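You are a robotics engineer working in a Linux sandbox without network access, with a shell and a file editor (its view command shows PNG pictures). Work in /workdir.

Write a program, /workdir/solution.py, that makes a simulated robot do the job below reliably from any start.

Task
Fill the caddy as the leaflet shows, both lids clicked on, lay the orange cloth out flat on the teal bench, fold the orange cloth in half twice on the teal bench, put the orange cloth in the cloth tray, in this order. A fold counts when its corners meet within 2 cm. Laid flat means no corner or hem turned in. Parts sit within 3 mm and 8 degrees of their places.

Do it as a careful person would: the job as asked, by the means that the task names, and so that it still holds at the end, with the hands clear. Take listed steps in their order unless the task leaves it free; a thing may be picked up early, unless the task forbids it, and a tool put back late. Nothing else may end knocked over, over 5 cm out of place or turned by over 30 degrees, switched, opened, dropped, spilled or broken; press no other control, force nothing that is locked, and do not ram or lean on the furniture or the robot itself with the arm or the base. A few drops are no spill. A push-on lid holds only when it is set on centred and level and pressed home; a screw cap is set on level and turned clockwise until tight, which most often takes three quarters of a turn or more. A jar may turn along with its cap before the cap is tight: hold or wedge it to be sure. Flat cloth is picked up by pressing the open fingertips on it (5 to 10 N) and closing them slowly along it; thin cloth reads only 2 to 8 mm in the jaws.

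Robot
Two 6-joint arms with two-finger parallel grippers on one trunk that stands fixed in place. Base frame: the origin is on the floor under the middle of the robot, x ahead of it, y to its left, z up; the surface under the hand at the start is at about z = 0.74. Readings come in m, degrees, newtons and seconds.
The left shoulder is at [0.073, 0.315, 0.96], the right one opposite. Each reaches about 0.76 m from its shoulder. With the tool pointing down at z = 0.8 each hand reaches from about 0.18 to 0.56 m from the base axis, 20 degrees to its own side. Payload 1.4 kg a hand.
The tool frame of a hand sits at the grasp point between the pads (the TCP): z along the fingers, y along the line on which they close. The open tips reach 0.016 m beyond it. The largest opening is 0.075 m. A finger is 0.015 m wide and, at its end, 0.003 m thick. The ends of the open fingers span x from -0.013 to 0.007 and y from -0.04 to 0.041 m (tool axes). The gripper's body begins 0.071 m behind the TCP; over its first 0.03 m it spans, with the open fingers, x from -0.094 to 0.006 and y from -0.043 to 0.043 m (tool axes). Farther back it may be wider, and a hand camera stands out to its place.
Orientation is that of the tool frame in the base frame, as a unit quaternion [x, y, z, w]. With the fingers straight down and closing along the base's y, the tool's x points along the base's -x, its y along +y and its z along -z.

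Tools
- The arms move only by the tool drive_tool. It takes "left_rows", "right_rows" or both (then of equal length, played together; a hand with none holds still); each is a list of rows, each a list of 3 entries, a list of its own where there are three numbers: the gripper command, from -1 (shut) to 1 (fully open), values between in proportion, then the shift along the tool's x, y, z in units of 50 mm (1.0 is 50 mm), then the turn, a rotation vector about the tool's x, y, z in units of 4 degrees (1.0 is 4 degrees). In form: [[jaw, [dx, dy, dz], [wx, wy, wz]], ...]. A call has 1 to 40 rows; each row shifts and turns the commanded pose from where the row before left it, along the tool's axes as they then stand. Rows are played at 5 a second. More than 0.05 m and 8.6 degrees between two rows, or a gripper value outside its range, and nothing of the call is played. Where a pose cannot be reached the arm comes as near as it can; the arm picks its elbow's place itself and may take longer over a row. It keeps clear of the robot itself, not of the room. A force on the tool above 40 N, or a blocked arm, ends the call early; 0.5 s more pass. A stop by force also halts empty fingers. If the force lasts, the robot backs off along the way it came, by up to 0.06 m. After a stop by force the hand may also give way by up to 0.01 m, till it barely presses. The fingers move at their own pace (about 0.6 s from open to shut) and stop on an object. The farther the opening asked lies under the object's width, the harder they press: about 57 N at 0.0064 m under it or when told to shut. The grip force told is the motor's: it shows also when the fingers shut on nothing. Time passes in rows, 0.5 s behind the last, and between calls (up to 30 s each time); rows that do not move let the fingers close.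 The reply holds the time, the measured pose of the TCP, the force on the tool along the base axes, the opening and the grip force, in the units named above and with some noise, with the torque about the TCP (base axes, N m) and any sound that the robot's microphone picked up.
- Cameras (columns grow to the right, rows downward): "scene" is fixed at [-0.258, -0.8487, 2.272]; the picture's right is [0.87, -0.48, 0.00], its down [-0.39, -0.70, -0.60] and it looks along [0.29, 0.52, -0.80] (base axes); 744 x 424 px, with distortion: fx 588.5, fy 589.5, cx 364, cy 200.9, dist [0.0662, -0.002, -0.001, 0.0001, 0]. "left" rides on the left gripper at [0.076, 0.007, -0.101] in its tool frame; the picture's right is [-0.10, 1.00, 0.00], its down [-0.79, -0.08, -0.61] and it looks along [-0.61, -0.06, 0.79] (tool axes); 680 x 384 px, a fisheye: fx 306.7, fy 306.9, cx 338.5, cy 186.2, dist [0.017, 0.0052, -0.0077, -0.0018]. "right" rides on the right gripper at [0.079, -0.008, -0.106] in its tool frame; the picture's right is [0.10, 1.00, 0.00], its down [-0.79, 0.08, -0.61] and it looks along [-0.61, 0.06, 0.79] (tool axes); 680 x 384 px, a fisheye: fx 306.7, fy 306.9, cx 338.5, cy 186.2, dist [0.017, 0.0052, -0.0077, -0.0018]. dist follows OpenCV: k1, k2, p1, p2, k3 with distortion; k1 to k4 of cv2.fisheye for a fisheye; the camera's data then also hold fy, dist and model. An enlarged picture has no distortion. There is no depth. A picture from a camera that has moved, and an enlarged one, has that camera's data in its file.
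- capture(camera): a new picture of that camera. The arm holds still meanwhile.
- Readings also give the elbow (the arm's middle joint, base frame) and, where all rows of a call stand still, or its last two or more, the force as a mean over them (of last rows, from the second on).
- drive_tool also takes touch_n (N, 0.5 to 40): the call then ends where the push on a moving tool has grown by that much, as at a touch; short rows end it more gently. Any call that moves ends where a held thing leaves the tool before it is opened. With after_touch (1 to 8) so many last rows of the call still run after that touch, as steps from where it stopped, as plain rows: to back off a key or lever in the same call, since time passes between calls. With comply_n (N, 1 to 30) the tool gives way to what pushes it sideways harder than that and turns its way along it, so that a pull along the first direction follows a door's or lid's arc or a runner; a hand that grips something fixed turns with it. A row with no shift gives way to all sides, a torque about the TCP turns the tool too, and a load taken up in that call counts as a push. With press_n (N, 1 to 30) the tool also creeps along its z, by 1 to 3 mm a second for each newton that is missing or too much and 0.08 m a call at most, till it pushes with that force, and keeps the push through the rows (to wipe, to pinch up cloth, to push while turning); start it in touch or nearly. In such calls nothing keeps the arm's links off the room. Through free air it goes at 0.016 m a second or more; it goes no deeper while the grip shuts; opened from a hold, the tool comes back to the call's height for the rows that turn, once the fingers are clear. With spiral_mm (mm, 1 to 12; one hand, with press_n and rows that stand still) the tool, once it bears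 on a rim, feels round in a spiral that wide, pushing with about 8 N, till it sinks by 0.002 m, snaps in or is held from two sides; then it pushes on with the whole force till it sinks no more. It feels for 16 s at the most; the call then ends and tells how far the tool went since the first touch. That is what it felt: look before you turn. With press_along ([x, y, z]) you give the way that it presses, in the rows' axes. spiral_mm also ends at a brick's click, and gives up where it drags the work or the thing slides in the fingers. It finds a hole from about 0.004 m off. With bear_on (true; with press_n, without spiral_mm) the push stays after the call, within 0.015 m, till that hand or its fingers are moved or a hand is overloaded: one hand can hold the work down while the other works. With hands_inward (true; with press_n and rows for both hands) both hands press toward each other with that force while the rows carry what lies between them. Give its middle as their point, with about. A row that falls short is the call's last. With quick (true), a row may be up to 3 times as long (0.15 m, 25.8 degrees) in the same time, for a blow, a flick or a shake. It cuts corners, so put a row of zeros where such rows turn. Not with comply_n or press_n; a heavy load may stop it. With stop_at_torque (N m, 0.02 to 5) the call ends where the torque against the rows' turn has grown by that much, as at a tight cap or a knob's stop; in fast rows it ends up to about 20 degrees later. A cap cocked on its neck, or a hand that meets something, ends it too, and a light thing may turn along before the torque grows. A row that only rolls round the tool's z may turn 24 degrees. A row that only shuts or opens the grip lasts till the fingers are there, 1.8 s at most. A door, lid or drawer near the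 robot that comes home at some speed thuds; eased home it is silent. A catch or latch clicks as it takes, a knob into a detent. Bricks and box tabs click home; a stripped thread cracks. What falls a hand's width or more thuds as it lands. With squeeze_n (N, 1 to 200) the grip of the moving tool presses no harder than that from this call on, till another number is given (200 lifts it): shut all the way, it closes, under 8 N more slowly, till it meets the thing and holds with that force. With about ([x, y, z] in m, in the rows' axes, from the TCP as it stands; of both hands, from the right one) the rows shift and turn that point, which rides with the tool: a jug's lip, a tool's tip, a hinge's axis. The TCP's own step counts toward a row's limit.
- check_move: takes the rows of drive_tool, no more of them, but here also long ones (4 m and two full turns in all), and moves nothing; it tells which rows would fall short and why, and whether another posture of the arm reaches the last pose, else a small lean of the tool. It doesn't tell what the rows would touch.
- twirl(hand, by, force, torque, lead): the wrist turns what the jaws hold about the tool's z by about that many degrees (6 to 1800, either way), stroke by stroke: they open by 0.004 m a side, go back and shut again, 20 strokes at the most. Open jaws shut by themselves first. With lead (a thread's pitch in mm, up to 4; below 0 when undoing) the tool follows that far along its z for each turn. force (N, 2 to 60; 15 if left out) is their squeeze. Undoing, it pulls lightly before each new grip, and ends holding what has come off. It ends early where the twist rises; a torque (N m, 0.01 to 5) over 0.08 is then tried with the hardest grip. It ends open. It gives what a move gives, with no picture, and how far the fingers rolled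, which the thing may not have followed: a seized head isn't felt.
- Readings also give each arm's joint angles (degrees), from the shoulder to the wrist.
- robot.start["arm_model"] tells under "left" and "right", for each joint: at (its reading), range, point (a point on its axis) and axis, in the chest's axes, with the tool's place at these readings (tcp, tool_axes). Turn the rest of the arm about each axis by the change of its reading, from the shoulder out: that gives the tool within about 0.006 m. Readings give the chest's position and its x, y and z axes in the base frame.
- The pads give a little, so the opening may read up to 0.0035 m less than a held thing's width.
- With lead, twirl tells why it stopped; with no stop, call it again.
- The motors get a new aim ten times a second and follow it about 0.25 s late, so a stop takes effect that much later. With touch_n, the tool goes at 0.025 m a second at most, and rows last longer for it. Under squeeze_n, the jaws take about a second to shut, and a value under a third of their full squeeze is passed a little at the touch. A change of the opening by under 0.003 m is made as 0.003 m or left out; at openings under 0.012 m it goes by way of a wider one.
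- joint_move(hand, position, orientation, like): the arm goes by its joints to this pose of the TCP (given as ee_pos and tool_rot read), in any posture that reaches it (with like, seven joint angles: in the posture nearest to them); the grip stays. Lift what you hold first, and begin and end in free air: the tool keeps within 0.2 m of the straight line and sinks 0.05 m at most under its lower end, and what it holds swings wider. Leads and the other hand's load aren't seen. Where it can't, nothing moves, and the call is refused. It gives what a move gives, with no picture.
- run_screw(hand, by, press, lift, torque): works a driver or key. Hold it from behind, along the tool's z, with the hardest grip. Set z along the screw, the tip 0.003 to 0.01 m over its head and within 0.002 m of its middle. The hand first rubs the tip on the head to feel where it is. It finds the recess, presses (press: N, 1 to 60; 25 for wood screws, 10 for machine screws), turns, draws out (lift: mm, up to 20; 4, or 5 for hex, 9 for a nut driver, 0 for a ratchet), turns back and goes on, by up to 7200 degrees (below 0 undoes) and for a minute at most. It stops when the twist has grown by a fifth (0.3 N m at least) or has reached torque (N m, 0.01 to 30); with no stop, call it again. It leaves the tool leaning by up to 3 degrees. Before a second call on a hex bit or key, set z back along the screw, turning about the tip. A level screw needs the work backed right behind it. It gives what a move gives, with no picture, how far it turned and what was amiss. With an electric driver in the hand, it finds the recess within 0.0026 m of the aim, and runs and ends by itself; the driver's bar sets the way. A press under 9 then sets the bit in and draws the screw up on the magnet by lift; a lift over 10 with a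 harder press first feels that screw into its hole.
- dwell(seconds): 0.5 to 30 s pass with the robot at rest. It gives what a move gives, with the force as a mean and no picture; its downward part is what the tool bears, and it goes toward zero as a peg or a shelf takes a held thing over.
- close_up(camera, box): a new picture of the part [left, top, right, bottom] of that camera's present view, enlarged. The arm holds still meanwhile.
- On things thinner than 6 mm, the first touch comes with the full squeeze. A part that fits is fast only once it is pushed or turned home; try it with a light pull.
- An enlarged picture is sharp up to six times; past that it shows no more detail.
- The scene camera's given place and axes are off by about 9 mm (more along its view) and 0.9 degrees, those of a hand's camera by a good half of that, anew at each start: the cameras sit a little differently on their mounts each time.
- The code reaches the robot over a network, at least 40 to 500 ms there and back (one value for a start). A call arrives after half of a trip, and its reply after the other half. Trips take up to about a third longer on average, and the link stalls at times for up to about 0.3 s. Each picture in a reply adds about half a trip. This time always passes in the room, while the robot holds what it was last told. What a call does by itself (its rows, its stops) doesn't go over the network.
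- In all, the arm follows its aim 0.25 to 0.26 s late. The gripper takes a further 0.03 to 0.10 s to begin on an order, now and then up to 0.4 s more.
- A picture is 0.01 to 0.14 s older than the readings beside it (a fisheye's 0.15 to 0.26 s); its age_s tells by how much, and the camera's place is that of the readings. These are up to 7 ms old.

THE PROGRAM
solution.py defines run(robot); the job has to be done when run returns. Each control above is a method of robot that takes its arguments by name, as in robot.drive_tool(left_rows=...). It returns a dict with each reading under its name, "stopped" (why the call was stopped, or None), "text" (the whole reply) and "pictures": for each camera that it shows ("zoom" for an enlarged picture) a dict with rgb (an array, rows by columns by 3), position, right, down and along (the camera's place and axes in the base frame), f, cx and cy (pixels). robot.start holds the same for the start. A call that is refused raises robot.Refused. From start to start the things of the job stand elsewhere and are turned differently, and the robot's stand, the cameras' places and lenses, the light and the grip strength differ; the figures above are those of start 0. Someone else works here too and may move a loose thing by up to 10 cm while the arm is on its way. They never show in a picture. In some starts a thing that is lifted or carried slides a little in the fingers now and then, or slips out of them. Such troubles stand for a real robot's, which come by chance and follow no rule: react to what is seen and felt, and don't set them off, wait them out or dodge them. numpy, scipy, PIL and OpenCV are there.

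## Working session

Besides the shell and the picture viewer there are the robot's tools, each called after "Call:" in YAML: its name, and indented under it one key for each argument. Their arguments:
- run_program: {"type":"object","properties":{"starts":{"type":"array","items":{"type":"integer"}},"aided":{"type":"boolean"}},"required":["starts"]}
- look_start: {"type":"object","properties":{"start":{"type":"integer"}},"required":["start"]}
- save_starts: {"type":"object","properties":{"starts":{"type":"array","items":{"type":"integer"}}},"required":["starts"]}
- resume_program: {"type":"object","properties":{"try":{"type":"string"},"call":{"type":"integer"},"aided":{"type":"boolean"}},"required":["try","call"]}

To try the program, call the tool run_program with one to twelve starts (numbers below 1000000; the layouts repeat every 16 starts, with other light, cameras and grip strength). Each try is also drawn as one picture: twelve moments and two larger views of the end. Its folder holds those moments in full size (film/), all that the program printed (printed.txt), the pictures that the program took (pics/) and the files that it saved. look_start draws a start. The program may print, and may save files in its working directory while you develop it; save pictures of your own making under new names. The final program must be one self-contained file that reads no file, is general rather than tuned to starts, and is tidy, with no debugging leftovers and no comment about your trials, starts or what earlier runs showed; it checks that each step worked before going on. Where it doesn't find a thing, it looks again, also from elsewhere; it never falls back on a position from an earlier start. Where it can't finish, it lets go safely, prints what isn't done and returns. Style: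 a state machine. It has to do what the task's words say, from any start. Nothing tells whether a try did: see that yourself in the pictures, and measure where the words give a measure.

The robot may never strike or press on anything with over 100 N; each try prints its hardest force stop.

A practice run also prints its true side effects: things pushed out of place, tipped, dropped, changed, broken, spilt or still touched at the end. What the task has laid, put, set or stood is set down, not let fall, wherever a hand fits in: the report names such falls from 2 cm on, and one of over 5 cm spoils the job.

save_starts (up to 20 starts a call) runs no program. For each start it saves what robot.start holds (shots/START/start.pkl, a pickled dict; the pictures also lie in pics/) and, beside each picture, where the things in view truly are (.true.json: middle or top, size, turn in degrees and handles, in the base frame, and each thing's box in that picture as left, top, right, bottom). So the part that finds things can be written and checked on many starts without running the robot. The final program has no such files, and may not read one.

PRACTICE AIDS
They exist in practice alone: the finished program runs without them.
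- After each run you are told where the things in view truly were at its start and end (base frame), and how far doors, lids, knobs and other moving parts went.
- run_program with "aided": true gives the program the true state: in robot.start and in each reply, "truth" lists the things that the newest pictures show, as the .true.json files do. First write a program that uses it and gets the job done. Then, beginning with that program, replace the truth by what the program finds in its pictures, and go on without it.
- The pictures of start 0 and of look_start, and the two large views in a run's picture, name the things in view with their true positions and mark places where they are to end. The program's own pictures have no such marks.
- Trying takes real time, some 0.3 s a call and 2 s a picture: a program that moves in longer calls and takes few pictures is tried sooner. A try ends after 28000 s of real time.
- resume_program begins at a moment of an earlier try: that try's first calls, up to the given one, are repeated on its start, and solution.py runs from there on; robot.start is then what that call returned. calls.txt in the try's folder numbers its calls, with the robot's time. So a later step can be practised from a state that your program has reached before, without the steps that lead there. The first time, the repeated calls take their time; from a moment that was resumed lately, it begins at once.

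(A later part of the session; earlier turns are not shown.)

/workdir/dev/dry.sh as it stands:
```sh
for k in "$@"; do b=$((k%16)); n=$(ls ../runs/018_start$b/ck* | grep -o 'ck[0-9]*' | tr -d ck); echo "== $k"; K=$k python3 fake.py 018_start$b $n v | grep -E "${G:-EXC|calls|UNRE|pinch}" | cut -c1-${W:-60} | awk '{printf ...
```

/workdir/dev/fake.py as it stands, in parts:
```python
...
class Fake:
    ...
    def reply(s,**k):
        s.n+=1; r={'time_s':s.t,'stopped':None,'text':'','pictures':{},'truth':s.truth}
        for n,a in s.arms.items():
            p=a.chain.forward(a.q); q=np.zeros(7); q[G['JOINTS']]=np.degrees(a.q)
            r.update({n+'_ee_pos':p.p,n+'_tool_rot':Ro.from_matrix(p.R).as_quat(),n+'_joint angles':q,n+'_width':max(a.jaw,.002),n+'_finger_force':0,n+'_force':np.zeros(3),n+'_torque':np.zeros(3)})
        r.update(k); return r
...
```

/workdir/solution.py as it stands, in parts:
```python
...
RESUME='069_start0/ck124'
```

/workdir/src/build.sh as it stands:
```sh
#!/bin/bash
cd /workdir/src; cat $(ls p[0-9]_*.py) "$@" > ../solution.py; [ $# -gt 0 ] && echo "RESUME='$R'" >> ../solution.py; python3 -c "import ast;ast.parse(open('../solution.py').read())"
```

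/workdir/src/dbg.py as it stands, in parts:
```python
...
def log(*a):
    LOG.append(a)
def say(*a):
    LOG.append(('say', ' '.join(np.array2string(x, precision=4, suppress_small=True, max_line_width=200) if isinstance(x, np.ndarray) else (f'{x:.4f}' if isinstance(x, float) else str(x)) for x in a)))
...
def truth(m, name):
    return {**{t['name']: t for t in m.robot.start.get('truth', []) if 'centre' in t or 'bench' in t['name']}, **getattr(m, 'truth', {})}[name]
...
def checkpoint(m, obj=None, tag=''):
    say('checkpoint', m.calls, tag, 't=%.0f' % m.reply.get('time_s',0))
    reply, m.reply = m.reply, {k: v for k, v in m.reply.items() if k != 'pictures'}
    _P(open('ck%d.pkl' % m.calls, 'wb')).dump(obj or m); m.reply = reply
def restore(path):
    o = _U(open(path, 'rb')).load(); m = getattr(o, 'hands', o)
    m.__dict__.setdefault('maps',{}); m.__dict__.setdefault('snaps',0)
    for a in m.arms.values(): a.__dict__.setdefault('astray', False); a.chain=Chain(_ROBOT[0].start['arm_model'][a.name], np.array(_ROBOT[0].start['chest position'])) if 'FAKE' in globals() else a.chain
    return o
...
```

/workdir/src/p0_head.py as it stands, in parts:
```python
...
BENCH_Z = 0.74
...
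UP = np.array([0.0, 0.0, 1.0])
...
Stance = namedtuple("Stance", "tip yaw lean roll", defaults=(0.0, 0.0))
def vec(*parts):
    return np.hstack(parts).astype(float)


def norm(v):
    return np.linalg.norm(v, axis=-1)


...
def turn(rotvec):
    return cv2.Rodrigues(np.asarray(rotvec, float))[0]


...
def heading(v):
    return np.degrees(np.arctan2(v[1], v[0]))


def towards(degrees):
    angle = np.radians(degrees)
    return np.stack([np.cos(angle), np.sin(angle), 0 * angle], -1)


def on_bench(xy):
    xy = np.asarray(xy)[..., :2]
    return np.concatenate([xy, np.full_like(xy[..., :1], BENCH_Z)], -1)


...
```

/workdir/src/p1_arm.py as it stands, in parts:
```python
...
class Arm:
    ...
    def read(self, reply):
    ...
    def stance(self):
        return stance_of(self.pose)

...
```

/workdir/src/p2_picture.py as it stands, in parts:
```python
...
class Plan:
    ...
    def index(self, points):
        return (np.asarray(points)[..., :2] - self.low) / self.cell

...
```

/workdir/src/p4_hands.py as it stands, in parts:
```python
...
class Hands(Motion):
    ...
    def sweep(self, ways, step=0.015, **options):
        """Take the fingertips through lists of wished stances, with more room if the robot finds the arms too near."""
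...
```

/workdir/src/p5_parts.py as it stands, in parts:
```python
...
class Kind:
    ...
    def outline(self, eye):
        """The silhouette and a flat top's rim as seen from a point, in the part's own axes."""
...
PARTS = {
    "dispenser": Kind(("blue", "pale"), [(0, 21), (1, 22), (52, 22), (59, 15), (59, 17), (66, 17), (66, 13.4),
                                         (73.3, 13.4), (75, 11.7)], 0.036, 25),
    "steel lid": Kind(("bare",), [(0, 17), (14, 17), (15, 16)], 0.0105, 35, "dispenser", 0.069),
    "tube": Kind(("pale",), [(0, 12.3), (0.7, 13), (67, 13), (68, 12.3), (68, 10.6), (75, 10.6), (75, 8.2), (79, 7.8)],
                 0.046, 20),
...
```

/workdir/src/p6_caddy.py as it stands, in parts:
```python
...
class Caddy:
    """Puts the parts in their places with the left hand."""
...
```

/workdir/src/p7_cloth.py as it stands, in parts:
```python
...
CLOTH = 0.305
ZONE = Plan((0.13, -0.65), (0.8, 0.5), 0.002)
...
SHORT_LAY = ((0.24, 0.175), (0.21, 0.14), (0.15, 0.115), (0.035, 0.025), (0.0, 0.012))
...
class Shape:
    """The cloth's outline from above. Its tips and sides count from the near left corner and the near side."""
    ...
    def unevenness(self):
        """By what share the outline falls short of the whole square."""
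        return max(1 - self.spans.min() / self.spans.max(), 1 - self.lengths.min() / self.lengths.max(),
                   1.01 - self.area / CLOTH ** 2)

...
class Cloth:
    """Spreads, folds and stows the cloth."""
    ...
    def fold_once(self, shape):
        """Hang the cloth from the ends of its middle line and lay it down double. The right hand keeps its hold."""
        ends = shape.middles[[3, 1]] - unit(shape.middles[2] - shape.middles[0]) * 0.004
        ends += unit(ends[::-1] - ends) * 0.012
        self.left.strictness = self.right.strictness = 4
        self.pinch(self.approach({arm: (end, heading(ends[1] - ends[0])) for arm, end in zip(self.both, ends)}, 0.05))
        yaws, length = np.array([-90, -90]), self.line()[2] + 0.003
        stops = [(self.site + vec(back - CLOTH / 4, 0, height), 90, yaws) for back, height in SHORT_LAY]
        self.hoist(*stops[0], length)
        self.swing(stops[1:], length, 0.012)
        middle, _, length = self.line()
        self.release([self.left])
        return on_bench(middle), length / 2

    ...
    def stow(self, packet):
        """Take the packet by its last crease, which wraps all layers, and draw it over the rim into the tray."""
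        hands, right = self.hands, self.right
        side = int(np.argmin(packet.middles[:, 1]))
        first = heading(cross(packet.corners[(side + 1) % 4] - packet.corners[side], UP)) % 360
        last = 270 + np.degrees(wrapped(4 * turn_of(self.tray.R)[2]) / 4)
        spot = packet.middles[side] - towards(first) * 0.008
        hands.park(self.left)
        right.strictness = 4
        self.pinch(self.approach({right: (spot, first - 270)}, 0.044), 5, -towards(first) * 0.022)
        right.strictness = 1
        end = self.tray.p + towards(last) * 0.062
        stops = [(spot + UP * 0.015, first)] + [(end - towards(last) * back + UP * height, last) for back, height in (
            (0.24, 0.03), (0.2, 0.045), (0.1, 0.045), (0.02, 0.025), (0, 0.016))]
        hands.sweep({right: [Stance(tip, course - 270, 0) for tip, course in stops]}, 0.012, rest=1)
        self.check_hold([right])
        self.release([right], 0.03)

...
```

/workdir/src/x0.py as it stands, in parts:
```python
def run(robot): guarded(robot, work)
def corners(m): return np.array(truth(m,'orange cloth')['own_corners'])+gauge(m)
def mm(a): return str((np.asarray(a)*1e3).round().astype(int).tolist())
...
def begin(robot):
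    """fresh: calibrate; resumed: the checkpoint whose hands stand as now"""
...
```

```bash
cd /workdir/src; python3 - <<'E'
s=open('p7_cloth.py').read()
old=s[s.index('        stops = [(spot + UP * 0.015, first)]'):s.index('        hands.sweep({right: [Stance(tip, course')]
s=s.replace(old,'''        stops = [(spot + UP * 0.015, first)] + [(end - towards(last) * back + UP * height, last) for back, height in STOW
                                                if back <= max((end - spot) @ towards(last), 0)]
''')
s=s.replace("FAN = (","STOW = ((0.24, 0.03), (0.2, 0.045), (0.1, 0.045), (0.02, 0.025), (0, 0.016))\nFAN = (")
open('p7_cloth.py','w').write(s)
E
cat > z0.py <<'E'

def nth(first):
    import glob
    return int(_os.environ.get('NTH',0)) if 'FAKE' in globals() else max(int(d.split('/')[-1][:3]) for d in glob.glob('/workdir/runs/[0-9][0-9][0-9]_*'))-first
def aided(m): return bool(getattr(m,'truth',None)) and 'orange cloth' in m.truth
def rect(p,hx,hy,yaw=0):
    q=p+np.array([[1,1,0],[-1,1,0],[-1,-1,0],[1,-1,0.]])*[hx,hy,0]@turn(UP*np.radians(yaw)).T
    return Shape(np.vstack([np.linspace(q[i-1],q[i],100) for i in range(4)])[:,:2])
_see=Cloth.see
def _s(self,target,arms=None):
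    m=self.hands
    if 'FAKE' in globals():
        try: _see(self,target,arms)
        except Trouble as e:
            if 'not found' not in str(e) and 'not clear' not in str(e): raise
        return rect(target,*SCRIPT.pop(0))
    s=_see(self,target,arms); tag=STATE[0][8:]; txt=''; c=s.corners
    if aided(m):
        t=truth(m,'orange cloth'); c=corners(m); d=norm(c[:,None]-c[None]); e=norm((c[:,None]-c[None])[...,:2])
        txt='open %.2f top %d'%(t['lies_open'],t['top_z']*1e3-740)
        if tag!='cloth': txt+=' MAX %d xy %d %s'%(d.max()*1e3,e.max()*1e3,mm(c-c.mean(0)*[1,1,0]-UP*BENCH_Z))
    log('see',m.calls,tag,s.outline[:,:2],s.tips[:,:2],c)
    say('see',tag,m.calls,'A%.2f U%.3f'%(s.area/CLOTH**2,s.unevenness()),'at',mm(s.centre[:2]),'len',mm(s.lengths),'span',mm(s.spans),txt)
    return s
Cloth.see=_s
_pinch=Cloth.pinch
def _p(self,st,*a,**k):
    try: _pinch(self,st,*a,**k)
    finally: say('  pinch',self.hands.calls,*['%s %.0f/%.0f/%.0f w%.1f %s'%(a.name[0],*a.stance[1:],a.width*1e3,mm(a.stance.tip)) for a,s in st.items()])
Cloth.pinch=_p
_rel=Cloth.release
def _r(self,arms,*a,**k):
    say('  drop',self.hands.calls,*['%s %.0f/%.0f/%.0f w%.1f %s'%(a.name[0],*a.stance[1:],a.width*1e3,mm(a.stance.tip)) for a in arms]); _rel(self,arms,*a,**k)
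Cloth.release=_r
_far=farthest
def farthest(points,way):
    r=_far(points,way); m=JOB[0].hands
    if STATE[0]=='fold_again': P=JOB[0].crease[0]; say('  far',m.calls,'held',mm((m.right.stance.tip-P)),'%.0f/%.0f/%.0f'%m.right.stance[1:],'seen',mm((r-P)[:2]),mm(corners(m)-P) if aided(m) and 'FAKE' not in globals() else '')
    return r
if 'FAKE' in globals():
    _o=Cloth._outline
    def _fo(plan,pictures,z=0):
        if plan is ZONE: return _o(plan,pictures)
        P=JOB[0].crease[0]; h=on_bench(JOB[0].hands.right.stance.tip); w=heading(h-P)
        c=(h+towards(w)*.01+towards(w-90)*.136 if z else P+[.138,.152,0])[:2]; return np.vstack([np.linspace(c,c-[.1,0],50),np.linspace(c,c-[0,.1],50)])
    Cloth._outline=staticmethod(_fo)
    SCRIPT=eval(_os.environ.get('S','[(.09,.11,10),(.12,.13,0),(.14,.08,0),(.12,.13,0),(.15,.12),(.15,.12),(.152,.152),(.076,.076),(.076,.076)]'))
STATE=['']; JOB=[None]
def wrap(name):
    f=getattr(Job,name)
    def g(self):
        m=self.hands; STATE[0]=name; JOB[0]=self; self.next=name
        if name in MARK and hasattr(m,'calls'): checkpoint(m,self,name)
        elif name not in QUIET: say('>',name,getattr(m,'calls',0),self.part or '')
        try: return f(self)
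        except Exception as e:
            say('TROUBLE',name,m.calls,repr(e),[(x.name,x.lineno) for x in _tb.extract_tb(e.__traceback__)][2:] if not isinstance(e,Trouble) else _tb.extract_tb(e.__traceback__)[-2].name,m.reply['text'][:160] if m.reply.get('stopped') else ''); raise
    g.__name__=name; setattr(Job,name,g)
MARK=('choose_part','spread_cloth','drag_cloth','fold_once','fold_again','stow_cloth','inspect_tray'); QUIET=('inspect_cloth','inspect_packet')
def work(robot):
    for n in [n for n in vars(Job) if n[0]!='_' and n!='run']: wrap(n)
    if 'FAKE' in globals() or RESUME:
        if 'FAKE' in globals(): o=begin(robot)
        elif RESUME=='auto': o=restore('/workdir/runs/%s.pkl'%open('/workdir/next.txt').read().split()[nth(FIRST)])
        else: o=restore('/workdir/runs/%s.pkl'%RESUME)
        if isinstance(o,Job): job=o
        else:
            job=Job(robot); job.hands=o; job.caddy=getattr(o,'job',None) or Caddy(o); job.cloth=Cloth(o); job.next='choose_part'
            if 'FAKE' in globals(): o.maps={}; o.truth={}
    else:
        job=Job(robot); job.hands.truth={t['name']:t for t in robot.start.get('truth',[]) if 'centre' in t}; job.next='calibrate'
    if ONLY=='cloth' and len(job.caddy.seated)<6: job.caddy.seated=list(PARTS)
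    if ONLY=='caddy': job.inspect_cloth=job.finish
    tweak(job)
    job.run(getattr(job,job.next))
def tweak(job): pass
ONLY='cloth'
E
R= ./build.sh dbg.py x0.py z0.py; cd ../dev; for xy in .54,0 .49,.1 .54,.2; do XY=$xy G="TROU|EXC|UNR|calls|pinch |drop|far|done" W=150 bash dry.sh 0 | tr '|' '\n' | cut -c1-170; done
```

```text
== 0
Not done: lay the cloth out flat; fold the cloth twice; put the cloth in the tray. 
 calls 298 t 610 
   pinch 44 l -46/17/0 w2.0 [329, 0, 725] r 38/0/0 w2.0 [370, -205, 731] 
   drop 50 l -56/0/0 w2.0 [293, 44, 765] r 28/0/0 w2.0 [293, -233, 765] 
   pinch 66 l 33/22/3 w2.0 [523, 29, 715] r -45/-1/-1 w2.0 [531, -214, 721] 
   drop 71 l 15/40/-0 w2.0 [627, 44, 765] r -33/28/0 w2.0 [627, -233, 765] 
   pinch 87 l -18/32/3 w2.0 [349, -139, 712] r 65/32/2 w2.0 [605, -168, 709] 
   drop 92 l -100/-0/0 w2.0 [293, 44, 765] r -25/0/0 w2.0 [293, -233, 765] 
   pinch 108 l 33/22/3 w2.0 [523, 29, 715] r -45/-1/-1 w2.0 [531, -214, 721] 
   drop 113 l 15/40/0 w2.0 [627, 44, 765] r -33/28/0 w2.0 [627, -233, 765] 
   pinch 171 l -51/31/-0 w2.0 [340, -12, 719] r 9/-13/1 w2.0 [366, -155, 726] 
   drop 180 l -51/-0/-0 w2.0 [293, 44, 765] r 9/0/0 w2.0 [293, -233, 765] 
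   pinch 196 l 69/-23/3 w2.0 [485, -15, 709] r -21/-0/-1 w2.0 [490, -162, 722] 
   drop 207 l 21/44/0 w2.0 [627, 44, 765] r -3/24/0 w2.0 [627, -233, 765] 
 TROUBLE inspect_cloth 216 IndexError('pop from empty list') [('_s', 2179)]  
 TROUBLE inspect_cloth 225 IndexError('pop from empty list') [('_s', 2179)]  
 TROUBLE inspect_cloth 234 IndexError('pop from empty list') [('_s', 2179)]  
 TROUBLE inspect_cloth 243 IndexError('pop from empty list') [('_s', 2179)]  
 TROUBLE inspect_cloth 252 IndexError('pop from empty list') [('_s', 2179)]  
 TROUBLE inspect_cloth 261 IndexError('pop from empty list') [('_s', 2179)]  
 TROUBLE inspect_cloth 270 IndexError('pop from empty list') [('_s', 2179)]  
 TROUBLE inspect_cloth 279 IndexError('pop from empty list') [('_s', 2179)]  
 TROUBLE inspect_cloth 288 IndexError('pop from empty list') [('_s', 2179)]  
 TROUBLE inspect_cloth 297 IndexError('pop from empty list') [('_s', 2179)]  
 TROUBLE inspect_cloth 306 IndexError('pop from empty list') [('_s', 2179)]  
 TROUBLE inspect_cloth 315 IndexError('pop from empty list') [('_s', 2179)]  
 TROUBLE inspect_cloth 324 IndexError('pop from empty list') [('_s', 2179)]  
 
== 0
Not done: lay the cloth out flat; fold the cloth twice; put the cloth in the tray. 
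 calls 296 t 614 
   pinch 44 l -46/14/-0 w2.0 [295, 97, 732] r 32/-3/0 w2.0 [339, -104, 730] 
   drop 50 l -56/-0/-0 w2.0 [258, 144, 765] r 22/-8/0 w2.0 [260, -132, 765] 
   pinch 66 l 45/0/2 w2.0 [494, 130, 721] r -45/0/-2 w2.0 [496, -119, 721] 
   drop 71 l 51/36/-0 w2.0 [592, 143, 765] r -21/24/0 w2.0 [592, -133, 765] 
   pinch 87 l -6/18/2 w2.0 [316, -48, 724] r 77/36/2 w2.0 [571, -72, 708] 
   drop 92 l -96/-0/-0 w2.0 [258, 144, 765] r -13/-8/0 w2.0 [258, -133, 765] 
   pinch 108 l 45/0/2 w2.0 [494, 130, 721] r -45/0/-2 w2.0 [496, -119, 721] 
   drop 113 l 51/36/0 w2.0 [592, 144, 765] r -21/24/0 w2.0 [592, -133, 765] 
   pinch 171 l -51/31/-1 w2.0 [340, 83, 724] r 9/-14/1 w2.0 [363, -54, 724] 
   drop 180 l -51/-4/-0 w2.0 [258, 144, 765] r 9/-8/0 w2.0 [258, -133, 765] 
   pinch 196 l 45/-26/0 w2.0 [462, 73, 720] r -21/0/-2 w2.0 [455, -64, 722] 
   drop 205 l 50/36/0 w2.0 [592, 144, 765] r -21/24/0 w2.0 [592, -133, 765] 
 TROUBLE inspect_cloth 214 IndexError('pop from empty list') [('_s', 2179)]  
 TROUBLE inspect_cloth 223 IndexError('pop from empty list') [('_s', 2179)]  
 TROUBLE inspect_cloth 232 IndexError('pop from empty list') [('_s', 2179)]  
 TROUBLE inspect_cloth 241 IndexError('pop from empty list') [('_s', 2179)]  
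 TROUBLE inspect_cloth 250 IndexError('pop from empty list') [('_s', 2179)]  
 TROUBLE inspect_cloth 259 IndexError('pop from empty list') [('_s', 2179)]  
 TROUBLE inspect_cloth 268 IndexError('pop from empty list') [('_s', 2179)]  
 TROUBLE inspect_cloth 277 IndexError('pop from empty list') [('_s', 2179)]  
 TROUBLE inspect_cloth 286 IndexError('pop from empty list') [('_s', 2179)]  
 TROUBLE inspect_cloth 295 IndexError('pop from empty list') [('_s', 2179)]  
 TROUBLE inspect_cloth 304 IndexError('pop from empty list') [('_s', 2179)]  
 TROUBLE inspect_cloth 313 IndexError('pop from empty list') [('_s', 2179)]  
 TROUBLE inspect_cloth 322 IndexError('pop from empty list') [('_s', 2179)]  
 
== 0
Not done: lay the cloth out flat; fold the cloth twice; put the cloth in the tray. 
 calls 296 t 589 
   pinch 43 l 50/0/2 w2.0 [479, 221, 724] r -16/26/-3 w2.0 [509, 12, 713] 
   drop 49 l 22/28/-0 w2.0 [627, 243, 765] r -2/40/0 w2.0 [627, -33, 765] 
   pinch 65 l -45/-0/-0 w2.0 [380, 223, 731] r 45/-1/0 w2.0 [381, -14, 724] 
   drop 70 l -45/-0/-0 w2.0 [293, 244, 765] r 45/0/-0 w2.0 [293, -33, 765] 
   pinch 86 l 0/7/1 w2.0 [293, 48, 731] r 65/31/2 w2.0 [543, 25, 705] 
   drop 91 l -90/-0/-0 w2.0 [293, 244, 765] r -25/0/0 w2.0 [293, -33, 765] 
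   pinch 107 l 45/-0/2 w2.0 [529, 227, 721] r -15/21/-2 w2.0 [523, -19, 713] 
   drop 112 l 45/32/0 w2.0 [627, 244, 765] r -3/40/0 w2.0 [627, -33, 765] 
   pinch 170 l -9/-14/-0 w2.0 [365, 165, 727] r 51/31/0 w2.0 [341, 24, 719] 
   drop 179 l -9/-0/0 w2.0 [293, 244, 765] r 51/0/-0 w2.0 [293, -33, 765] 
   pinch 195 l 15/-4/1 w2.0 [491, 172, 723] r -75/-23/-2 w2.0 [485, 26, 708] 
   drop 205 l 21/28/0 w2.0 [627, 244, 765] r -21/52/0 w2.0 [627, -33, 765] 
 TROUBLE inspect_cloth 214 IndexError('pop from empty list') [('_s', 2179)]  
 TROUBLE inspect_cloth 223 IndexError('pop from empty list') [('_s', 2179)]  
 TROUBLE inspect_cloth 232 IndexError('pop from empty list') [('_s', 2179)]  
 TROUBLE inspect_cloth 241 IndexError('pop from empty list') [('_s', 2179)]  
 TROUBLE inspect_cloth 250 IndexError('pop from empty list') [('_s', 2179)]  
 TROUBLE inspect_cloth 259 IndexError('pop from empty list') [('_s', 2179)]  
 TROUBLE inspect_cloth 268 IndexError('pop from empty list') [('_s', 2179)]  
 TROUBLE inspect_cloth 277 IndexError('pop from empty list') [('_s', 2179)]  
 TROUBLE inspect_cloth 286 IndexError('pop from empty list') [('_s', 2179)]  
 TROUBLE inspect_cloth 295 IndexError('pop from empty list') [('_s', 2179)]  
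 TROUBLE inspect_cloth 304 IndexError('pop from empty list') [('_s', 2179)]  
 TROUBLE inspect_cloth 313 IndexError('pop from empty list') [('_s', 2179)]  
 TROUBLE inspect_cloth 322 IndexError('pop from empty list') [('_s', 2179)]  
 
```

```bash
cd /workdir/dev; for xy in .54,0 .44,.1 .54,.2; do S='[(.09,.11,10),(.15,.13),(.15,.14),(.152,.152),(.076,.076),(.076,.076)]' XY=$xy G="TROU|EXC|UNR|calls|pinch |drop|far|done" W=150 bash dry.sh 0 | tr '|' '\n' | cut -c1-130 | head -14; done
```

```text
== 0
The job is done. 
 calls 105 t 217 
   pinch 44 l -46/17/0 w2.0 [329, 0, 725] r 38/0/0 w2.0 [370, -205, 731] 
   drop 50 l -56/0/0 w2.0 [293, 44, 765] r 28/0/0 w2.0 [293, -233, 765] 
   pinch 94 l -90/-1/-1 w2.0 [410, 50, 725] r -90/2/-2 w2.0 [408, -239, 729] 
   drop 97 l -90/-0/-0 w2.0 [354, 51, 752] 
   far 102 held [0, -146, 12] -90/-0/0 seen [138, 151]  
   far 106 held [65, 123, 22] 62/16/-35 seen [190, 67]  
   far 108 held [27, 145, 22] 79/0/-35 seen [163, 130]  
   drop 109 r 89/0/-35 w2.0 [356, 53, 762] 
   pinch 126 r -0/-0/-1 w2.0 [419, -70, 722] 
   drop 127 r -0/0/0 w2.0 [435, -462, 756] 
 
== 0
The job is done. 
 calls 107 t 226 
   pinch 44 l -46/18/-0 w2.0 [289, 97, 731] r 44/3/0 w2.0 [330, -108, 732] 
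   drop 50 l -56/-4/-0 w2.0 [253, 144, 765] r 34/-8/0 w2.0 [255, -132, 765] 
   pinch 95 l -90/-1/-1 w2.0 [409, 149, 729] r -90/2/-2 w2.0 [407, -142, 727] 
   drop 98 l -90/-0/-0 w2.0 [314, 152, 752] 
   far 103 held [0, -147, 12] -90/-4/0 seen [138, 151]  
   far 107 held [66, 124, 22] 62/16/-35 seen [191, 68]  
   far 109 held [27, 145, 22] 79/4/-35 seen [163, 129]  
   drop 110 r 71/8/-35 w2.0 [316, 153, 762] 
   pinch 127 r -0/-0/-1 w2.0 [380, 28, 719] 
   drop 129 r -0/0/-0 w2.0 [335, -362, 756] 
 
== 0
Not done: lay the cloth out flat; fold the cloth twice; put the cloth in the tray. 
 calls 233 t 438 
   pinch 43 l 50/0/2 w2.0 [479, 221, 724] r -16/26/-3 w2.0 [509, 12, 713] 
   drop 49 l 22/28/-0 w2.0 [627, 243, 765] r -2/40/0 w2.0 [627, -33, 765] 
   pinch 107 l -9/-14/-0 w2.0 [365, 165, 727] r 51/31/0 w2.0 [341, 24, 719] 
   drop 116 l -9/-0/0 w2.0 [293, 244, 765] r 51/0/-0 w2.0 [293, -33, 765] 
   pinch 132 l 15/-4/1 w2.0 [491, 172, 723] r -75/-23/-2 w2.0 [485, 26, 708] 
   drop 142 l 21/28/0 w2.0 [627, 244, 765] r -21/52/0 w2.0 [627, -33, 765] 
 TROUBLE inspect_cloth 151 IndexError('pop from empty list') [('_s', 2179)]  
 TROUBLE inspect_cloth 160 IndexError('pop from empty list') [('_s', 2179)]  
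 TROUBLE inspect_cloth 169 IndexError('pop from empty list') [('_s', 2179)]  
 TROUBLE inspect_cloth 178 IndexError('pop from empty list') [('_s', 2179)]  
 TROUBLE inspect_cloth 187 IndexError('pop from empty list') [('_s', 2179)]  
```

```bash
cd /workdir/src; python3 - <<'E'
s=open('p7_cloth.py').read()
s=s.replace('''        stops = [(self.site + vec(back - CLOTH / 4, 0, height), 90, yaws) for back, height in SHORT_LAY]
''','''        crease = np.maximum(self.site - vec(CLOTH / 4, 0, 0), [0.335, -1, 0])
        stops = [(crease + vec(back, 0, height), 90, yaws) for back, height in SHORT_LAY]
''')
open('p7_cloth.py','w').write(s)
E
R= ./build.sh dbg.py x0.py z0.py; cd ../dev;  S='[(.152,.152),(.076,.076),(.076,.076)]' XY=.44,.1 G="TROU|EXC|UNR|calls|pinch |drop|done" W=150 bash dry.sh 0 | tr '|' '\n' | cut -c1-130 | head -14
```

```text
== 0
The job is done. 
 calls 55 t 127 
   pinch 43 l -90/-1/-1 w2.0 [380, 148, 730] r -90/2/-2 w2.0 [377, -142, 729] 
   drop 46 l -90/0/0 w2.0 [335, 152, 753] 
   drop 58 r 89/0/-35 w2.0 [337, 154, 763] 
   pinch 75 r -0/-0/-1 w2.0 [401, 29, 718] 
   drop 77 r -0/0/-0 w2.0 [335, -362, 756] 
 
```

Call:
run_program:
  starts: [1,2,3,4,5,6,7,8,9,13]
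  aided: true

```text
start 1: the program ran to its end; ended at 364 s after 165 calls; force stops 0; side effects: none; picture: runs/097_start1/film.png
truly, at the start (base frame, m): blue pump dispenser middle [0.416, 0.452, 0.777], turned 177.0 degrees; white swab tube middle [0.296, 0.358, 0.779], turned -49.0 degrees; yellow cleaner dropper middle [0.304, 0.156, 0.785], turned 48.0 degrees; red dust blower middle [0.551, 0.014, 0.79], turned 11.0 degrees; steel dispenser lid middle [0.439, 0.17, 0.747], turned -7.0 degrees; green tube lid middle [0.417, 0.09, 0.747], turned 67.0 degrees; orange cloth middle [0.488, -0.067, 0.758], its own corners [[0.516, -0.044, 0.741], [0.54, -0.117, 0.741], [0.363, -0.075, 0.741], [0.423, 0.065, 0.742]], 31% lying open; teal bench top [0.54, 0.0, 0.74], turned -90.0 degrees; cloth tray top [0.435, -0.4, 0.744], turned -90.0 degrees; cleaning caddy middle [0.535, 0.26, 0.753], turned -90.0 degrees
truly, at the end (base frame, m): blue pump dispenser middle [0.416, 0.452, 0.777], turned 177.0 degrees; white swab tube middle [0.296, 0.358, 0.779], turned -49.0 degrees; yellow cleaner dropper middle [0.304, 0.156, 0.785], turned 46.0 degrees; red dust blower middle [0.57, 0.078, 0.761], turned -19.0 degrees; steel dispenser lid middle [0.439, 0.17, 0.747], turned -7.0 degrees; green tube lid middle [0.417, 0.09, 0.747], turned 67.0 degrees; orange cloth middle [0.439, -0.394, 0.747], its own corners [[0.51, -0.311, 0.747], [0.512, -0.342, 0.754], [0.517, -0.339, 0.756], [0.513, -0.308, 0.745]], 27% lying open; teal bench top [0.54, 0.0, 0.74], turned -90.0 degrees; cloth tray top [0.435, -0.4, 0.744], turned -90.0 degrees; cloth tray middle [0.435, -0.4, 0.752], turned -90.0 degrees; cleaning caddy middle [0.535, 0.26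, 0.753], turned -90.0 degrees
The job is done.

start 2: the program ran to its end; ended at 1290 s after 672 calls; force stops 0; side effects: none; picture: runs/097_start2/film.png
truly, at the start (base frame, m): blue pump dispenser middle [0.413, 0.322, 0.777], turned -68.0 degrees; white swab tube middle [0.389, 0.248, 0.779], turned -22.0 degrees; yellow cleaner dropper middle [0.452, 0.469, 0.785], turned -152.0 degrees; red dust blower middle [0.48, 0.157, 0.79], turned -32.0 degrees; steel dispenser lid middle [0.352, 0.42, 0.747], turned -159.0 degrees; green tube lid middle [0.309, 0.345, 0.747], turned 142.0 degrees; orange cloth middle [0.433, -0.058, 0.758], its own corners [[0.456, -0.034, 0.741], [0.484, -0.102, 0.741], [0.317, -0.062, 0.741], [0.383, 0.083, 0.742]], 31% lying open; teal bench top [0.54, 0.05, 0.74], turned -90.0 degrees; cloth tray top [0.435, -0.35, 0.744], turned -90.0 degrees; cleaning caddy middle [0.535, 0.31, 0.753], turned -90.0 degrees; cloth tray middle [0.435, -0.35, 0.752], turned -90.0 degrees; leaflet middle [0.71, 0.327, 0.873], turned -91.0 degrees
truly, at the end (base frame, m): blue pump dispenser middle [0.413, 0.322, 0.777], turned -68.0 degrees; white swab tube middle [0.389, 0.248, 0.779], turned -22.0 degrees; yellow cleaner dropper middle [0.452, 0.469, 0.785], turned -152.0 degrees; red dust blower middle [0.48, 0.157, 0.79], turned -32.0 degrees; steel dispenser lid middle [0.352, 0.42, 0.747], turned -159.0 degrees; green tube lid middle [0.309, 0.345, 0.747], turned 142.0 degrees; orange cloth middle [0.455, -0.062, 0.742], its own corners [[0.612, 0.093, 0.742], [0.606, -0.185, 0.75], [0.309, -0.164, 0.741], [0.294, 0.09, 0.741]], 91% lying open; teal bench top [0.54, 0.05, 0.74], turned -90.0 degrees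; cloth tray top [0.435, -0.35, 0.744], turned -90.0 degrees; cloth tray middle [0.435, -0.35, 0.752], turned -90.0 degrees; cleaning caddy middle [0.535, 0.31, 0.753], turned -90.0 degrees
spread_cloth: the cloth is not in the fingers
spread_cloth: the cloth is not in the fingers
spread_cloth: the cloth is not in the fingers
spread_cloth: the cloth is not in the fingers
Giving up: spread_cloth has been tried too often.
Not done: lay the cloth out flat; fold the cloth twice; put the cloth in the tray.

start 3: the program ran to its end; ended at 1308 s after 563 calls; force stops 1, the hardest at 40 N; side effects: none; picture: runs/097_start3/film.png
truly, at the start (base frame, m): blue pump dispenser middle [0.459, 0.192, 0.777], turned -39.0 degrees; white swab tube middle [0.457, 0.419, 0.779], turned -93.0 degrees; yellow cleaner dropper middle [0.38, 0.205, 0.785], turned 100.0 degrees; red dust blower middle [0.35, 0.496, 0.79], turned -162.0 degrees; steel dispenser lid middle [0.316, 0.15, 0.747], turned -175.0 degrees; green tube lid middle [0.361, 0.384, 0.747], turned -82.0 degrees; orange cloth middle [0.509, 0.019, 0.757], its own corners [[0.547, 0.072, 0.741], [0.597, 0.004, 0.74], [0.432, -0.038, 0.741], [0.386, 0.119, 0.743]], 33% lying open; teal bench top [0.54, 0.1, 0.74], turned -90.0 degrees; cloth tray top [0.435, -0.3, 0.744], turned -90.0 degrees; cleaning caddy middle [0.535, 0.36, 0.753], turned -90.0 degrees; cloth tray middle [0.435, -0.3, 0.752], turned -90.0 degrees
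truly, at the end (base frame, m): blue pump dispenser middle [0.46, 0.193, 0.777], turned -42.0 degrees; white swab tube middle [0.457, 0.419, 0.779], turned -93.0 degrees; yellow cleaner dropper middle [0.347, 0.25, 0.755], turned 37.0 degrees; red dust blower middle [0.35, 0.496, 0.79], turned -162.0 degrees; steel dispenser lid middle [0.298, 0.177, 0.747], turned 133.0 degrees; green tube lid middle [0.361, 0.384, 0.747], turned -82.0 degrees; orange cloth middle [0.433, -0.292, 0.748], its own corners [[0.509, -0.206, 0.745], [0.498, -0.218, 0.746], [0.495, -0.219, 0.745], [0.491, -0.257, 0.763]], 27% lying open; teal bench top [0.54, 0.1, 0.74], turned -90.0 degrees; cloth tray top [0.435, -0.3, 0.744], turned -90.0 degrees; cloth tray middle [0.435, -0.3, 0.752], turned -90.0 degrees; cleaning caddy middle [0.535, 0.36, 0.753], turned -90.0 degrees
inspect_packet: the cloth's corners do not meet
spread_cloth: the cloth is not in the fingers
spread_cloth: the cloth is not in the fingers
The job is done.

start 4: the program ran to its end; ended at 1082 s after 595 calls; force stops 0; side effects: none; picture: runs/097_start4/film.png
truly, at the start (base frame, m): blue pump dispenser middle [0.353, 0.221, 0.777], turned -99.0 degrees; white swab tube middle [0.337, 0.405, 0.779], turned -62.0 degrees; yellow cleaner dropper middle [0.336, 0.497, 0.785], turned -129.0 degrees; red dust blower middle [0.235, 0.38, 0.79], turned -4.0 degrees; steel dispenser lid middle [0.251, 0.295, 0.747], turned -146.0 degrees; green tube lid middle [0.488, 0.452, 0.747], turned 153.0 degrees; orange cloth middle [0.409, -0.073, 0.757], its own corners [[0.433, -0.067, 0.741], [0.447, -0.13, 0.74], [0.293, -0.056, 0.741], [0.367, 0.072, 0.742]], 31% lying open; teal bench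 top [0.49, 0.05, 0.74], turned -90.0 degrees; cloth tray top [0.385, -0.35, 0.744], turned -90.0 degrees; cleaning caddy middle [0.485, 0.31, 0.753], turned -90.0 degrees; cloth tray middle [0.385, -0.35, 0.752], turned -90.0 degrees; leaflet middle [0.649, 0.372, 0.873], turned -93.0 degrees
truly, at the end (base frame, m): blue pump dispenser middle [0.353, 0.221, 0.777], turned -99.0 degrees; white swab tube middle [0.337, 0.405, 0.779], turned -62.0 degrees; yellow cleaner dropper middle [0.336, 0.497, 0.785], turned -129.0 degrees; red dust blower middle [0.235, 0.38, 0.79], turned -4.0 degrees; steel dispenser lid middle [0.251, 0.295, 0.747], turned -146.0 degrees; green tube lid middle [0.488, 0.452, 0.747], turned 153.0 degrees; orange cloth middle [0.435, -0.051, 0.742], its own corners [[0.588, 0.111, 0.744], [0.59, -0.191, 0.741], [0.284, -0.159, 0.741], [0.272, 0.094, 0.741]], 92% lying open; teal bench top [0.49, 0.05, 0.74], turned -90.0 degrees; cloth tray top [0.385, -0.35, 0.744], turned -90.0 degrees; cloth tray middle [0.385, -0.35, 0.752], turned -90.0 degrees; cleaning caddy middle [0.485, 0.31, 0.753], turned -90.0 degrees; leaflet middle [0.648, 0.376, 0.873], turned -93.0 degrees
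spread_cloth: the cloth is not in the fingers
Giving up: drag_cloth has been tried too often.
Not done: lay the cloth out flat; fold the cloth twice; put the cloth in the tray.

start 5: the program ran to its end; ended at 1202 s after 485 calls; force stops 0; side effects: none; picture: runs/097_start5/film.png
truly, at the start (base frame, m): blue pump dispenser middle [0.544, 0.119, 0.777], turned 45.0 degrees; white swab tube middle [0.347, 0.195, 0.779], turned -102.0 degrees; yellow cleaner dropper middle [0.405, 0.437, 0.785], turned 56.0 degrees; red dust blower middle [0.414, 0.531, 0.79], turned 111.0 degrees; steel dispenser lid middle [0.29, 0.25, 0.747], turned 168.0 degrees; green tube lid middle [0.53, 0.195, 0.747], turned -175.0 degrees; orange cloth middle [0.479, -0.048, 0.754], its own corners [[0.51, -0.014, 0.741], [0.559, -0.058, 0.74], [0.375, -0.083, 0.741], [0.394, 0.066, 0.741]], 35% lying open; teal bench top [0.54, 0.1, 0.74], turned -90.0 degrees; cloth tray top [0.435, -0.3, 0.744], turned -90.0 degrees; cleaning caddy middle [0.535, 0.36, 0.753], turned -90.0 degrees; cloth tray middle [0.435, -0.3, 0.752], turned -90.0 degrees
truly, at the end (base frame, m): blue pump dispenser middle [0.594, 0.196, 0.762], turned 177.0 degrees; white swab tube middle [0.399, 0.215, 0.753], turned -120.0 degrees; yellow cleaner dropper middle [0.405, 0.437, 0.785], turned 56.0 degrees; steel dispenser lid middle [0.29, 0.25, 0.747], turned 168.0 degrees; green tube lid middle [0.527, 0.195, 0.747], turned -173.0 degrees; orange cloth middle [0.422, -0.284, 0.748], its own corners [[0.486, -0.196, 0.745], [0.493, -0.196, 0.745], [0.487, -0.214, 0.748], [0.488, -0.215, 0.745]], 27% lying open; teal bench top [0.54, 0.1, 0.74], turned -90.0 degrees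; cloth tray top [0.435, -0.3, 0.744], turned -90.0 degrees; cloth tray middle [0.435, -0.3, 0.752], turned -90.0 degrees; cleaning caddy middle [0.535, 0.36, 0.753], turned -90.0 degrees
fold_again: the upper half of the cloth has not turned over cleanly
inspect_cloth: a move was stopped: out of reach
inspect_cloth: a move was stopped: out of reach
inspect_cloth: a move was stopped: stopped in row 5 (left hand): the arm was blocked (arm near the other arm); the commanded pose is now the measured one
spread_cloth: the cloth is not in the fingers
spread_cloth: the cloth is not in the fingers
The job is done.

start 6: the program ran to its end; ended at 509 s after 304 calls; force stops 0; side effects: none; picture: runs/097_start6/film.png
truly, at the start (base frame, m): blue pump dispenser middle [0.424, 0.428, 0.777], turned 177.0 degrees; white swab tube middle [0.333, 0.192, 0.779], turned -137.0 degrees; yellow cleaner dropper middle [0.475, 0.171, 0.785], turned -46.0 degrees; red dust blower middle [0.349, 0.48, 0.79], turned -21.0 degrees; steel dispenser lid middle [0.372, 0.347, 0.747], turned 35.0 degrees; green tube lid middle [0.326, 0.286, 0.747], turned -139.0 degrees; orange cloth middle [0.458, -0.004, 0.755], its own corners [[0.511, 0.023, 0.741], [0.515, -0.06, 0.741], [0.336, -0.013, 0.741], [0.41, 0.144, 0.742]], 33% lying open; teal bench top [0.54, 0.1, 0.74], turned -90.0 degrees; cloth tray top [0.435, -0.3, 0.744], turned -90.0 degrees; cleaning caddy middle [0.535, 0.36, 0.753], turned -90.0 degrees; cloth tray middle [0.435, -0.3, 0.752], turned -90.0 degrees; leaflet middle [0.711, 0.394, 0.873], turned -86.0 degrees
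truly, at the end (base frame, m): blue pump dispenser middle [0.424, 0.428, 0.777], turned 177.0 degrees; white swab tube middle [0.333, 0.192, 0.779], turned -137.0 degrees; yellow cleaner dropper middle [0.475, 0.171, 0.785], turned -47.0 degrees; red dust blower middle [0.349, 0.48, 0.79], turned -21.0 degrees; steel dispenser lid middle [0.372, 0.347, 0.747], turned 35.0 degrees; green tube lid middle [0.326, 0.286, 0.747], turned -139.0 degrees; orange cloth middle [0.428, 0.07, 0.745], its own corners [[0.481, 0.154, 0.772], [0.54, 0.049, 0.757], [0.535, 0.094, 0.75], [0.484, 0.148, 0.75]], 31% lying open; teal bench top [0.54, 0.1, 0.74], turned -90.0 degrees; cloth tray top [0.435, -0.3, 0.744], turned -90.0 degrees; cleaning caddy middle [0.535, 0.36, 0.753], turned -90.0 degrees; leaflet middle [0.711, 0.394, 0.873], turned -86.0 degrees; cloth tray middle [0.435, -0.3, 0.752], turned -90.0 degrees
fold_again: the upper half of the cloth has not turned over cleanly
inspect_cloth: a move was stopped: stopped in row 1 (left hand): the arm was blocked (arm near the other arm); the commanded pose is now the measured one
inspect_cloth: a move was stopped: out of reach
inspect_cloth: a move was stopped: out of reach
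inspect_cloth: a move was stopped: out of reach
inspect_cloth: a move was stopped: out of reach
inspect_cloth: a move was stopped: out of reach
inspect_cloth: a move was stopped: out of reach
inspect_cloth: a move was stopped: out of reach
inspect_cloth: a move was stopped: out of reach
inspect_cloth: a move was stopped: out of reach
inspect_cloth: a move was stopped: out of reach
inspect_cloth: a move was stopped: out of reach
Giving up: recover_cloth has been tried too often.
Not done: lay the cloth out flat; fold the cloth twice; put the cloth in the tray.

start 7: the program ran to its end; ended at 701 s after 272 calls; force stops 0; side effects: none; picture: runs/097_start7/film.png
truly, at the start (base frame, m): blue pump dispenser middle [0.286, 0.225, 0.777], turned -29.0 degrees; white swab tube middle [0.463, 0.388, 0.779], turned 82.0 degrees; yellow cleaner dropper middle [0.316, 0.483, 0.785], turned -133.0 degrees; red dust blower middle [0.408, 0.314, 0.79], turned -13.0 degrees; steel dispenser lid middle [0.52, 0.656, 0.747], turned 60.0 degrees; green tube lid middle [0.48, 0.232, 0.747], turned 158.0 degrees; orange cloth middle [0.464, 0.045, 0.755], its own corners [[0.491, 0.09, 0.741], [0.543, 0.033, 0.741], [0.398, -0.021, 0.741], [0.34, 0.099, 0.741]], 34% lying open; teal bench top [0.54, 0.2, 0.74], turned -90.0 degrees; cloth tray top [0.435, -0.2, 0.744], turned -90.0 degrees; cloth tray middle [0.435, -0.2, 0.752], turned -90.0 degrees
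truly, at the end (base frame, m): blue pump dispenser middle [0.263, 0.226, 0.777], turned -47.0 degrees; white swab tube middle [0.463, 0.388, 0.779], turned 82.0 degrees; yellow cleaner dropper middle [0.316, 0.483, 0.785], turned -133.0 degrees; red dust blower middle [0.409, 0.314, 0.79], turned -15.0 degrees; steel dispenser lid middle [0.52, 0.656, 0.747], turned 60.0 degrees; green tube lid middle [0.48, 0.232, 0.747], turned 158.0 degrees; orange cloth middle [0.348, 0.113, 0.749], its own corners [[0.261, 0.077, 0.743], [0.496, 0.047, 0.744], [0.251, 0.188, 0.741], [0.438, 0.142, 0.747]], 37% lying open; teal bench top [0.54, 0.2, 0.74], turned -90.0 degrees; cloth tray top [0.435, -0.2, 0.744], turned -90.0 degrees; cleaning caddy middle [0.535, 0.46, 0.753], turned -90.0 degrees; cloth tray middle [0.435, -0.2, 0.752], turned -90.0 degrees
spread_cloth: the cloth is not in the fingers
spread_cloth: the cloth is not in the fingers
spread_cloth: the cloth is not in the fingers
spread_cloth: the cloth is not in the fingers
spread_cloth: the cloth is not in the fingers
spread_cloth: the cloth is not in the fingers
spread_cloth: the cloth is not in the fingers
spread_cloth: the cloth is not in the fingers
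spread_cloth: the cloth is not in the fingers
Giving up: spread_cloth has been tried too often.
Not done: lay the cloth out flat; fold the cloth twice; put the cloth in the tray.

start 8: the program ran to its end; ended at 347 s after 153 calls; force stops 0; side effects: none; picture: runs/097_start8/film.png
truly, at the start (base frame, m): blue pump dispenser middle [0.388, 0.235, 0.777], turned -68.0 degrees; white swab tube middle [0.254, 0.307, 0.779], turned 134.0 degrees; yellow cleaner dropper middle [0.346, 0.366, 0.785], turned -122.0 degrees; red dust blower middle [0.467, 0.152, 0.79], turned 127.0 degrees; steel dispenser lid middle [0.299, 0.154, 0.747], turned 71.0 degrees; green tube lid middle [0.482, 0.479, 0.747], turned 112.0 degrees; orange cloth middle [0.379, -0.032, 0.758], its own corners [[0.409, -0.001, 0.741], [0.431, -0.084, 0.74], [0.26, -0.059, 0.741], [0.309, 0.101, 0.743]], 31% lying open; teal bench top [0.49, 0.05, 0.74], turned -90.0 degrees; cloth tray top [0.385, -0.35, 0.744], turned -90.0 degrees; cleaning caddy middle [0.485, 0.31, 0.753], turned -90.0 degrees; cloth tray middle [0.385, -0.35, 0.752], turned -90.0 degrees; leaflet middle [0.674, 0.42, 0.873], turned -92.0 degrees
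truly, at the end (base frame, m): blue pump dispenser middle [0.388, 0.235, 0.777], turned -68.0 degrees; white swab tube middle [0.254, 0.307, 0.779], turned 134.0 degrees; yellow cleaner dropper middle [0.346, 0.366, 0.785], turned -122.0 degrees; red dust blower middle [0.467, 0.152, 0.79], turned 127.0 degrees; steel dispenser lid middle [0.299, 0.155, 0.747], turned 70.0 degrees; green tube lid middle [0.482, 0.479, 0.747], turned 112.0 degrees; orange cloth middle [0.38, -0.35, 0.748], its own corners [[0.454, -0.269, 0.746], [0.461, -0.28, 0.753], [0.44, -0.281, 0.748], [0.446, -0.281, 0.745]], 26% lying open; teal bench top [0.49, 0.05, 0.74], turned -90.0 degrees; cloth tray top [0.385, -0.35, 0.744], turned -90.0 degrees; cloth tray middle [0.385, -0.35, 0.752], turned -90.0 degrees; cleaning caddy middle [0.485, 0.31, 0.753], turned -90.0 degrees; leaflet middle [0.674, 0.42, 0.873], turned -92.0 degrees
The job is done.

start 9: the program ran to its end; ended at 1705 s after 726 calls; force stops 1, the hardest at 40 N; side effects: none; picture: runs/097_start9/film.png
truly, at the start (base frame, m): blue pump dispenser middle [0.419, 0.514, 0.777], turned 38.0 degrees; white swab tube middle [0.364, 0.417, 0.779], turned 110.0 degrees; yellow cleaner dropper middle [0.381, 0.652, 0.785], turned 176.0 degrees; red dust blower middle [0.457, 0.261, 0.79], turned 120.0 degrees; steel dispenser lid middle [0.513, 0.63, 0.747], turned -21.0 degrees; green tube lid middle [0.442, 0.333, 0.747], turned -107.0 degrees; orange cloth middle [0.478, 0.11, 0.759], its own corners [[0.499, 0.149, 0.741], [0.555, 0.091, 0.74], [0.4, 0.015, 0.741], [0.365, 0.199, 0.742]], 30% lying open; teal bench top [0.54, 0.2, 0.74], turned -90.0 degrees; cloth tray top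 [0.435, -0.2, 0.744], turned -90.0 degrees; cloth tray middle [0.435, -0.2, 0.752], turned -90.0 degrees; cleaning caddy middle [0.535, 0.46, 0.753], turned -90.0 degrees
truly, at the end (base frame, m): blue pump dispenser middle [0.419, 0.514, 0.777], turned 38.0 degrees; white swab tube middle [0.364, 0.417, 0.779], turned 110.0 degrees; yellow cleaner dropper middle [0.381, 0.652, 0.785], turned 176.0 degrees; red dust blower middle [0.408, 0.31, 0.761], turned -110.0 degrees; green tube lid middle [0.442, 0.334, 0.747], turned -107.0 degrees; orange cloth middle [0.58, 0.112, 0.752], its own corners [[0.533, 0.266, 0.741], [0.541, -0.003, 0.763], [0.632, -0.04, 0.741], [0.524, 0.222, 0.743]], 30% lying open; teal bench top [0.54, 0.2, 0.74], turned -90.0 degrees; cloth tray top [0.435, -0.2, 0.744], turned -90.0 degrees; cloth tray middle [0.435, -0.2, 0.752], turned -90.0 degrees; cleaning caddy middle [0.535, 0.46, 0.753], turned -90.0 degrees
spread_cloth: the cloth is not in the fingers
fold_again: the upper half of the cloth has not turned over cleanly
inspect_cloth: a move was stopped: stopped in row 3 (left hand): the arm was blocked (arm near the other arm); the commanded pose is now the measured one
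Giving up: spread_cloth has been tried too often.
Not done: lay the cloth out flat; fold the cloth twice; put the cloth in the tray.

start 13: the program ran to its end; ended at 794 s after 400 calls; force stops 0; side effects: none; picture: runs/097_start13/film.png
truly, at the start (base frame, m): blue pump dispenser middle [0.263, 0.338, 0.777], turned -93.0 degrees; white swab tube middle [0.331, 0.197, 0.779], turned 113.0 degrees; yellow cleaner dropper middle [0.427, 0.521, 0.785], turned 60.0 degrees; red dust blower middle [0.327, 0.395, 0.79], turned 13.0 degrees; steel dispenser lid middle [0.269, 0.251, 0.747], turned 61.0 degrees; green tube lid middle [0.214, 0.118, 0.747], turned -151.0 degrees; orange cloth middle [0.417, 0.025, 0.759], its own corners [[0.458, 0.048, 0.741], [0.475, -0.031, 0.741], [0.311, 0.048, 0.741], [0.368, 0.17, 0.742]], 31% lying open; teal bench top [0.44, 0.1, 0.74], turned -90.0 degrees; cloth tray top [0.335, -0.3, 0.744], turned -90.0 degrees; cleaning caddy middle [0.435, 0.36, 0.753], turned -90.0 degrees; cloth tray middle [0.335, -0.3, 0.752], turned -90.0 degrees; leaflet middle [0.605, 0.484, 0.873], turned -91.0 degrees
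truly, at the end (base frame, m): blue pump dispenser middle [0.263, 0.338, 0.777], turned -93.0 degrees; white swab tube middle [0.265, 0.148, 0.753], turned -105.0 degrees; yellow cleaner dropper middle [0.427, 0.521, 0.785], turned 60.0 degrees; red dust blower middle [0.327, 0.395, 0.79], turned 13.0 degrees; steel dispenser lid middle [0.269, 0.253, 0.747], turned 60.0 degrees; green tube lid middle [0.214, 0.118, 0.747], turned -151.0 degrees; orange cloth middle [0.335, -0.295, 0.747], its own corners [[0.402, -0.222, 0.746], [0.408, -0.218, 0.745], [0.412, -0.218, 0.747], [0.403, -0.222, 0.745]], 26% lying open; teal bench top [0.44, 0.1, 0.74], turned -90.0 degrees; cloth tray top [0.335, -0.3, 0.744], turned -90.0 degrees; cloth tray middle [0.335, -0.3, 0.752], turned -90.0 degrees; cleaning caddy middle [0.435, 0.36, 0.753], turned -90.0 degrees; leaflet middle [0.605, 0.484, 0.873], turned -91.0 degrees
The job is done.
```

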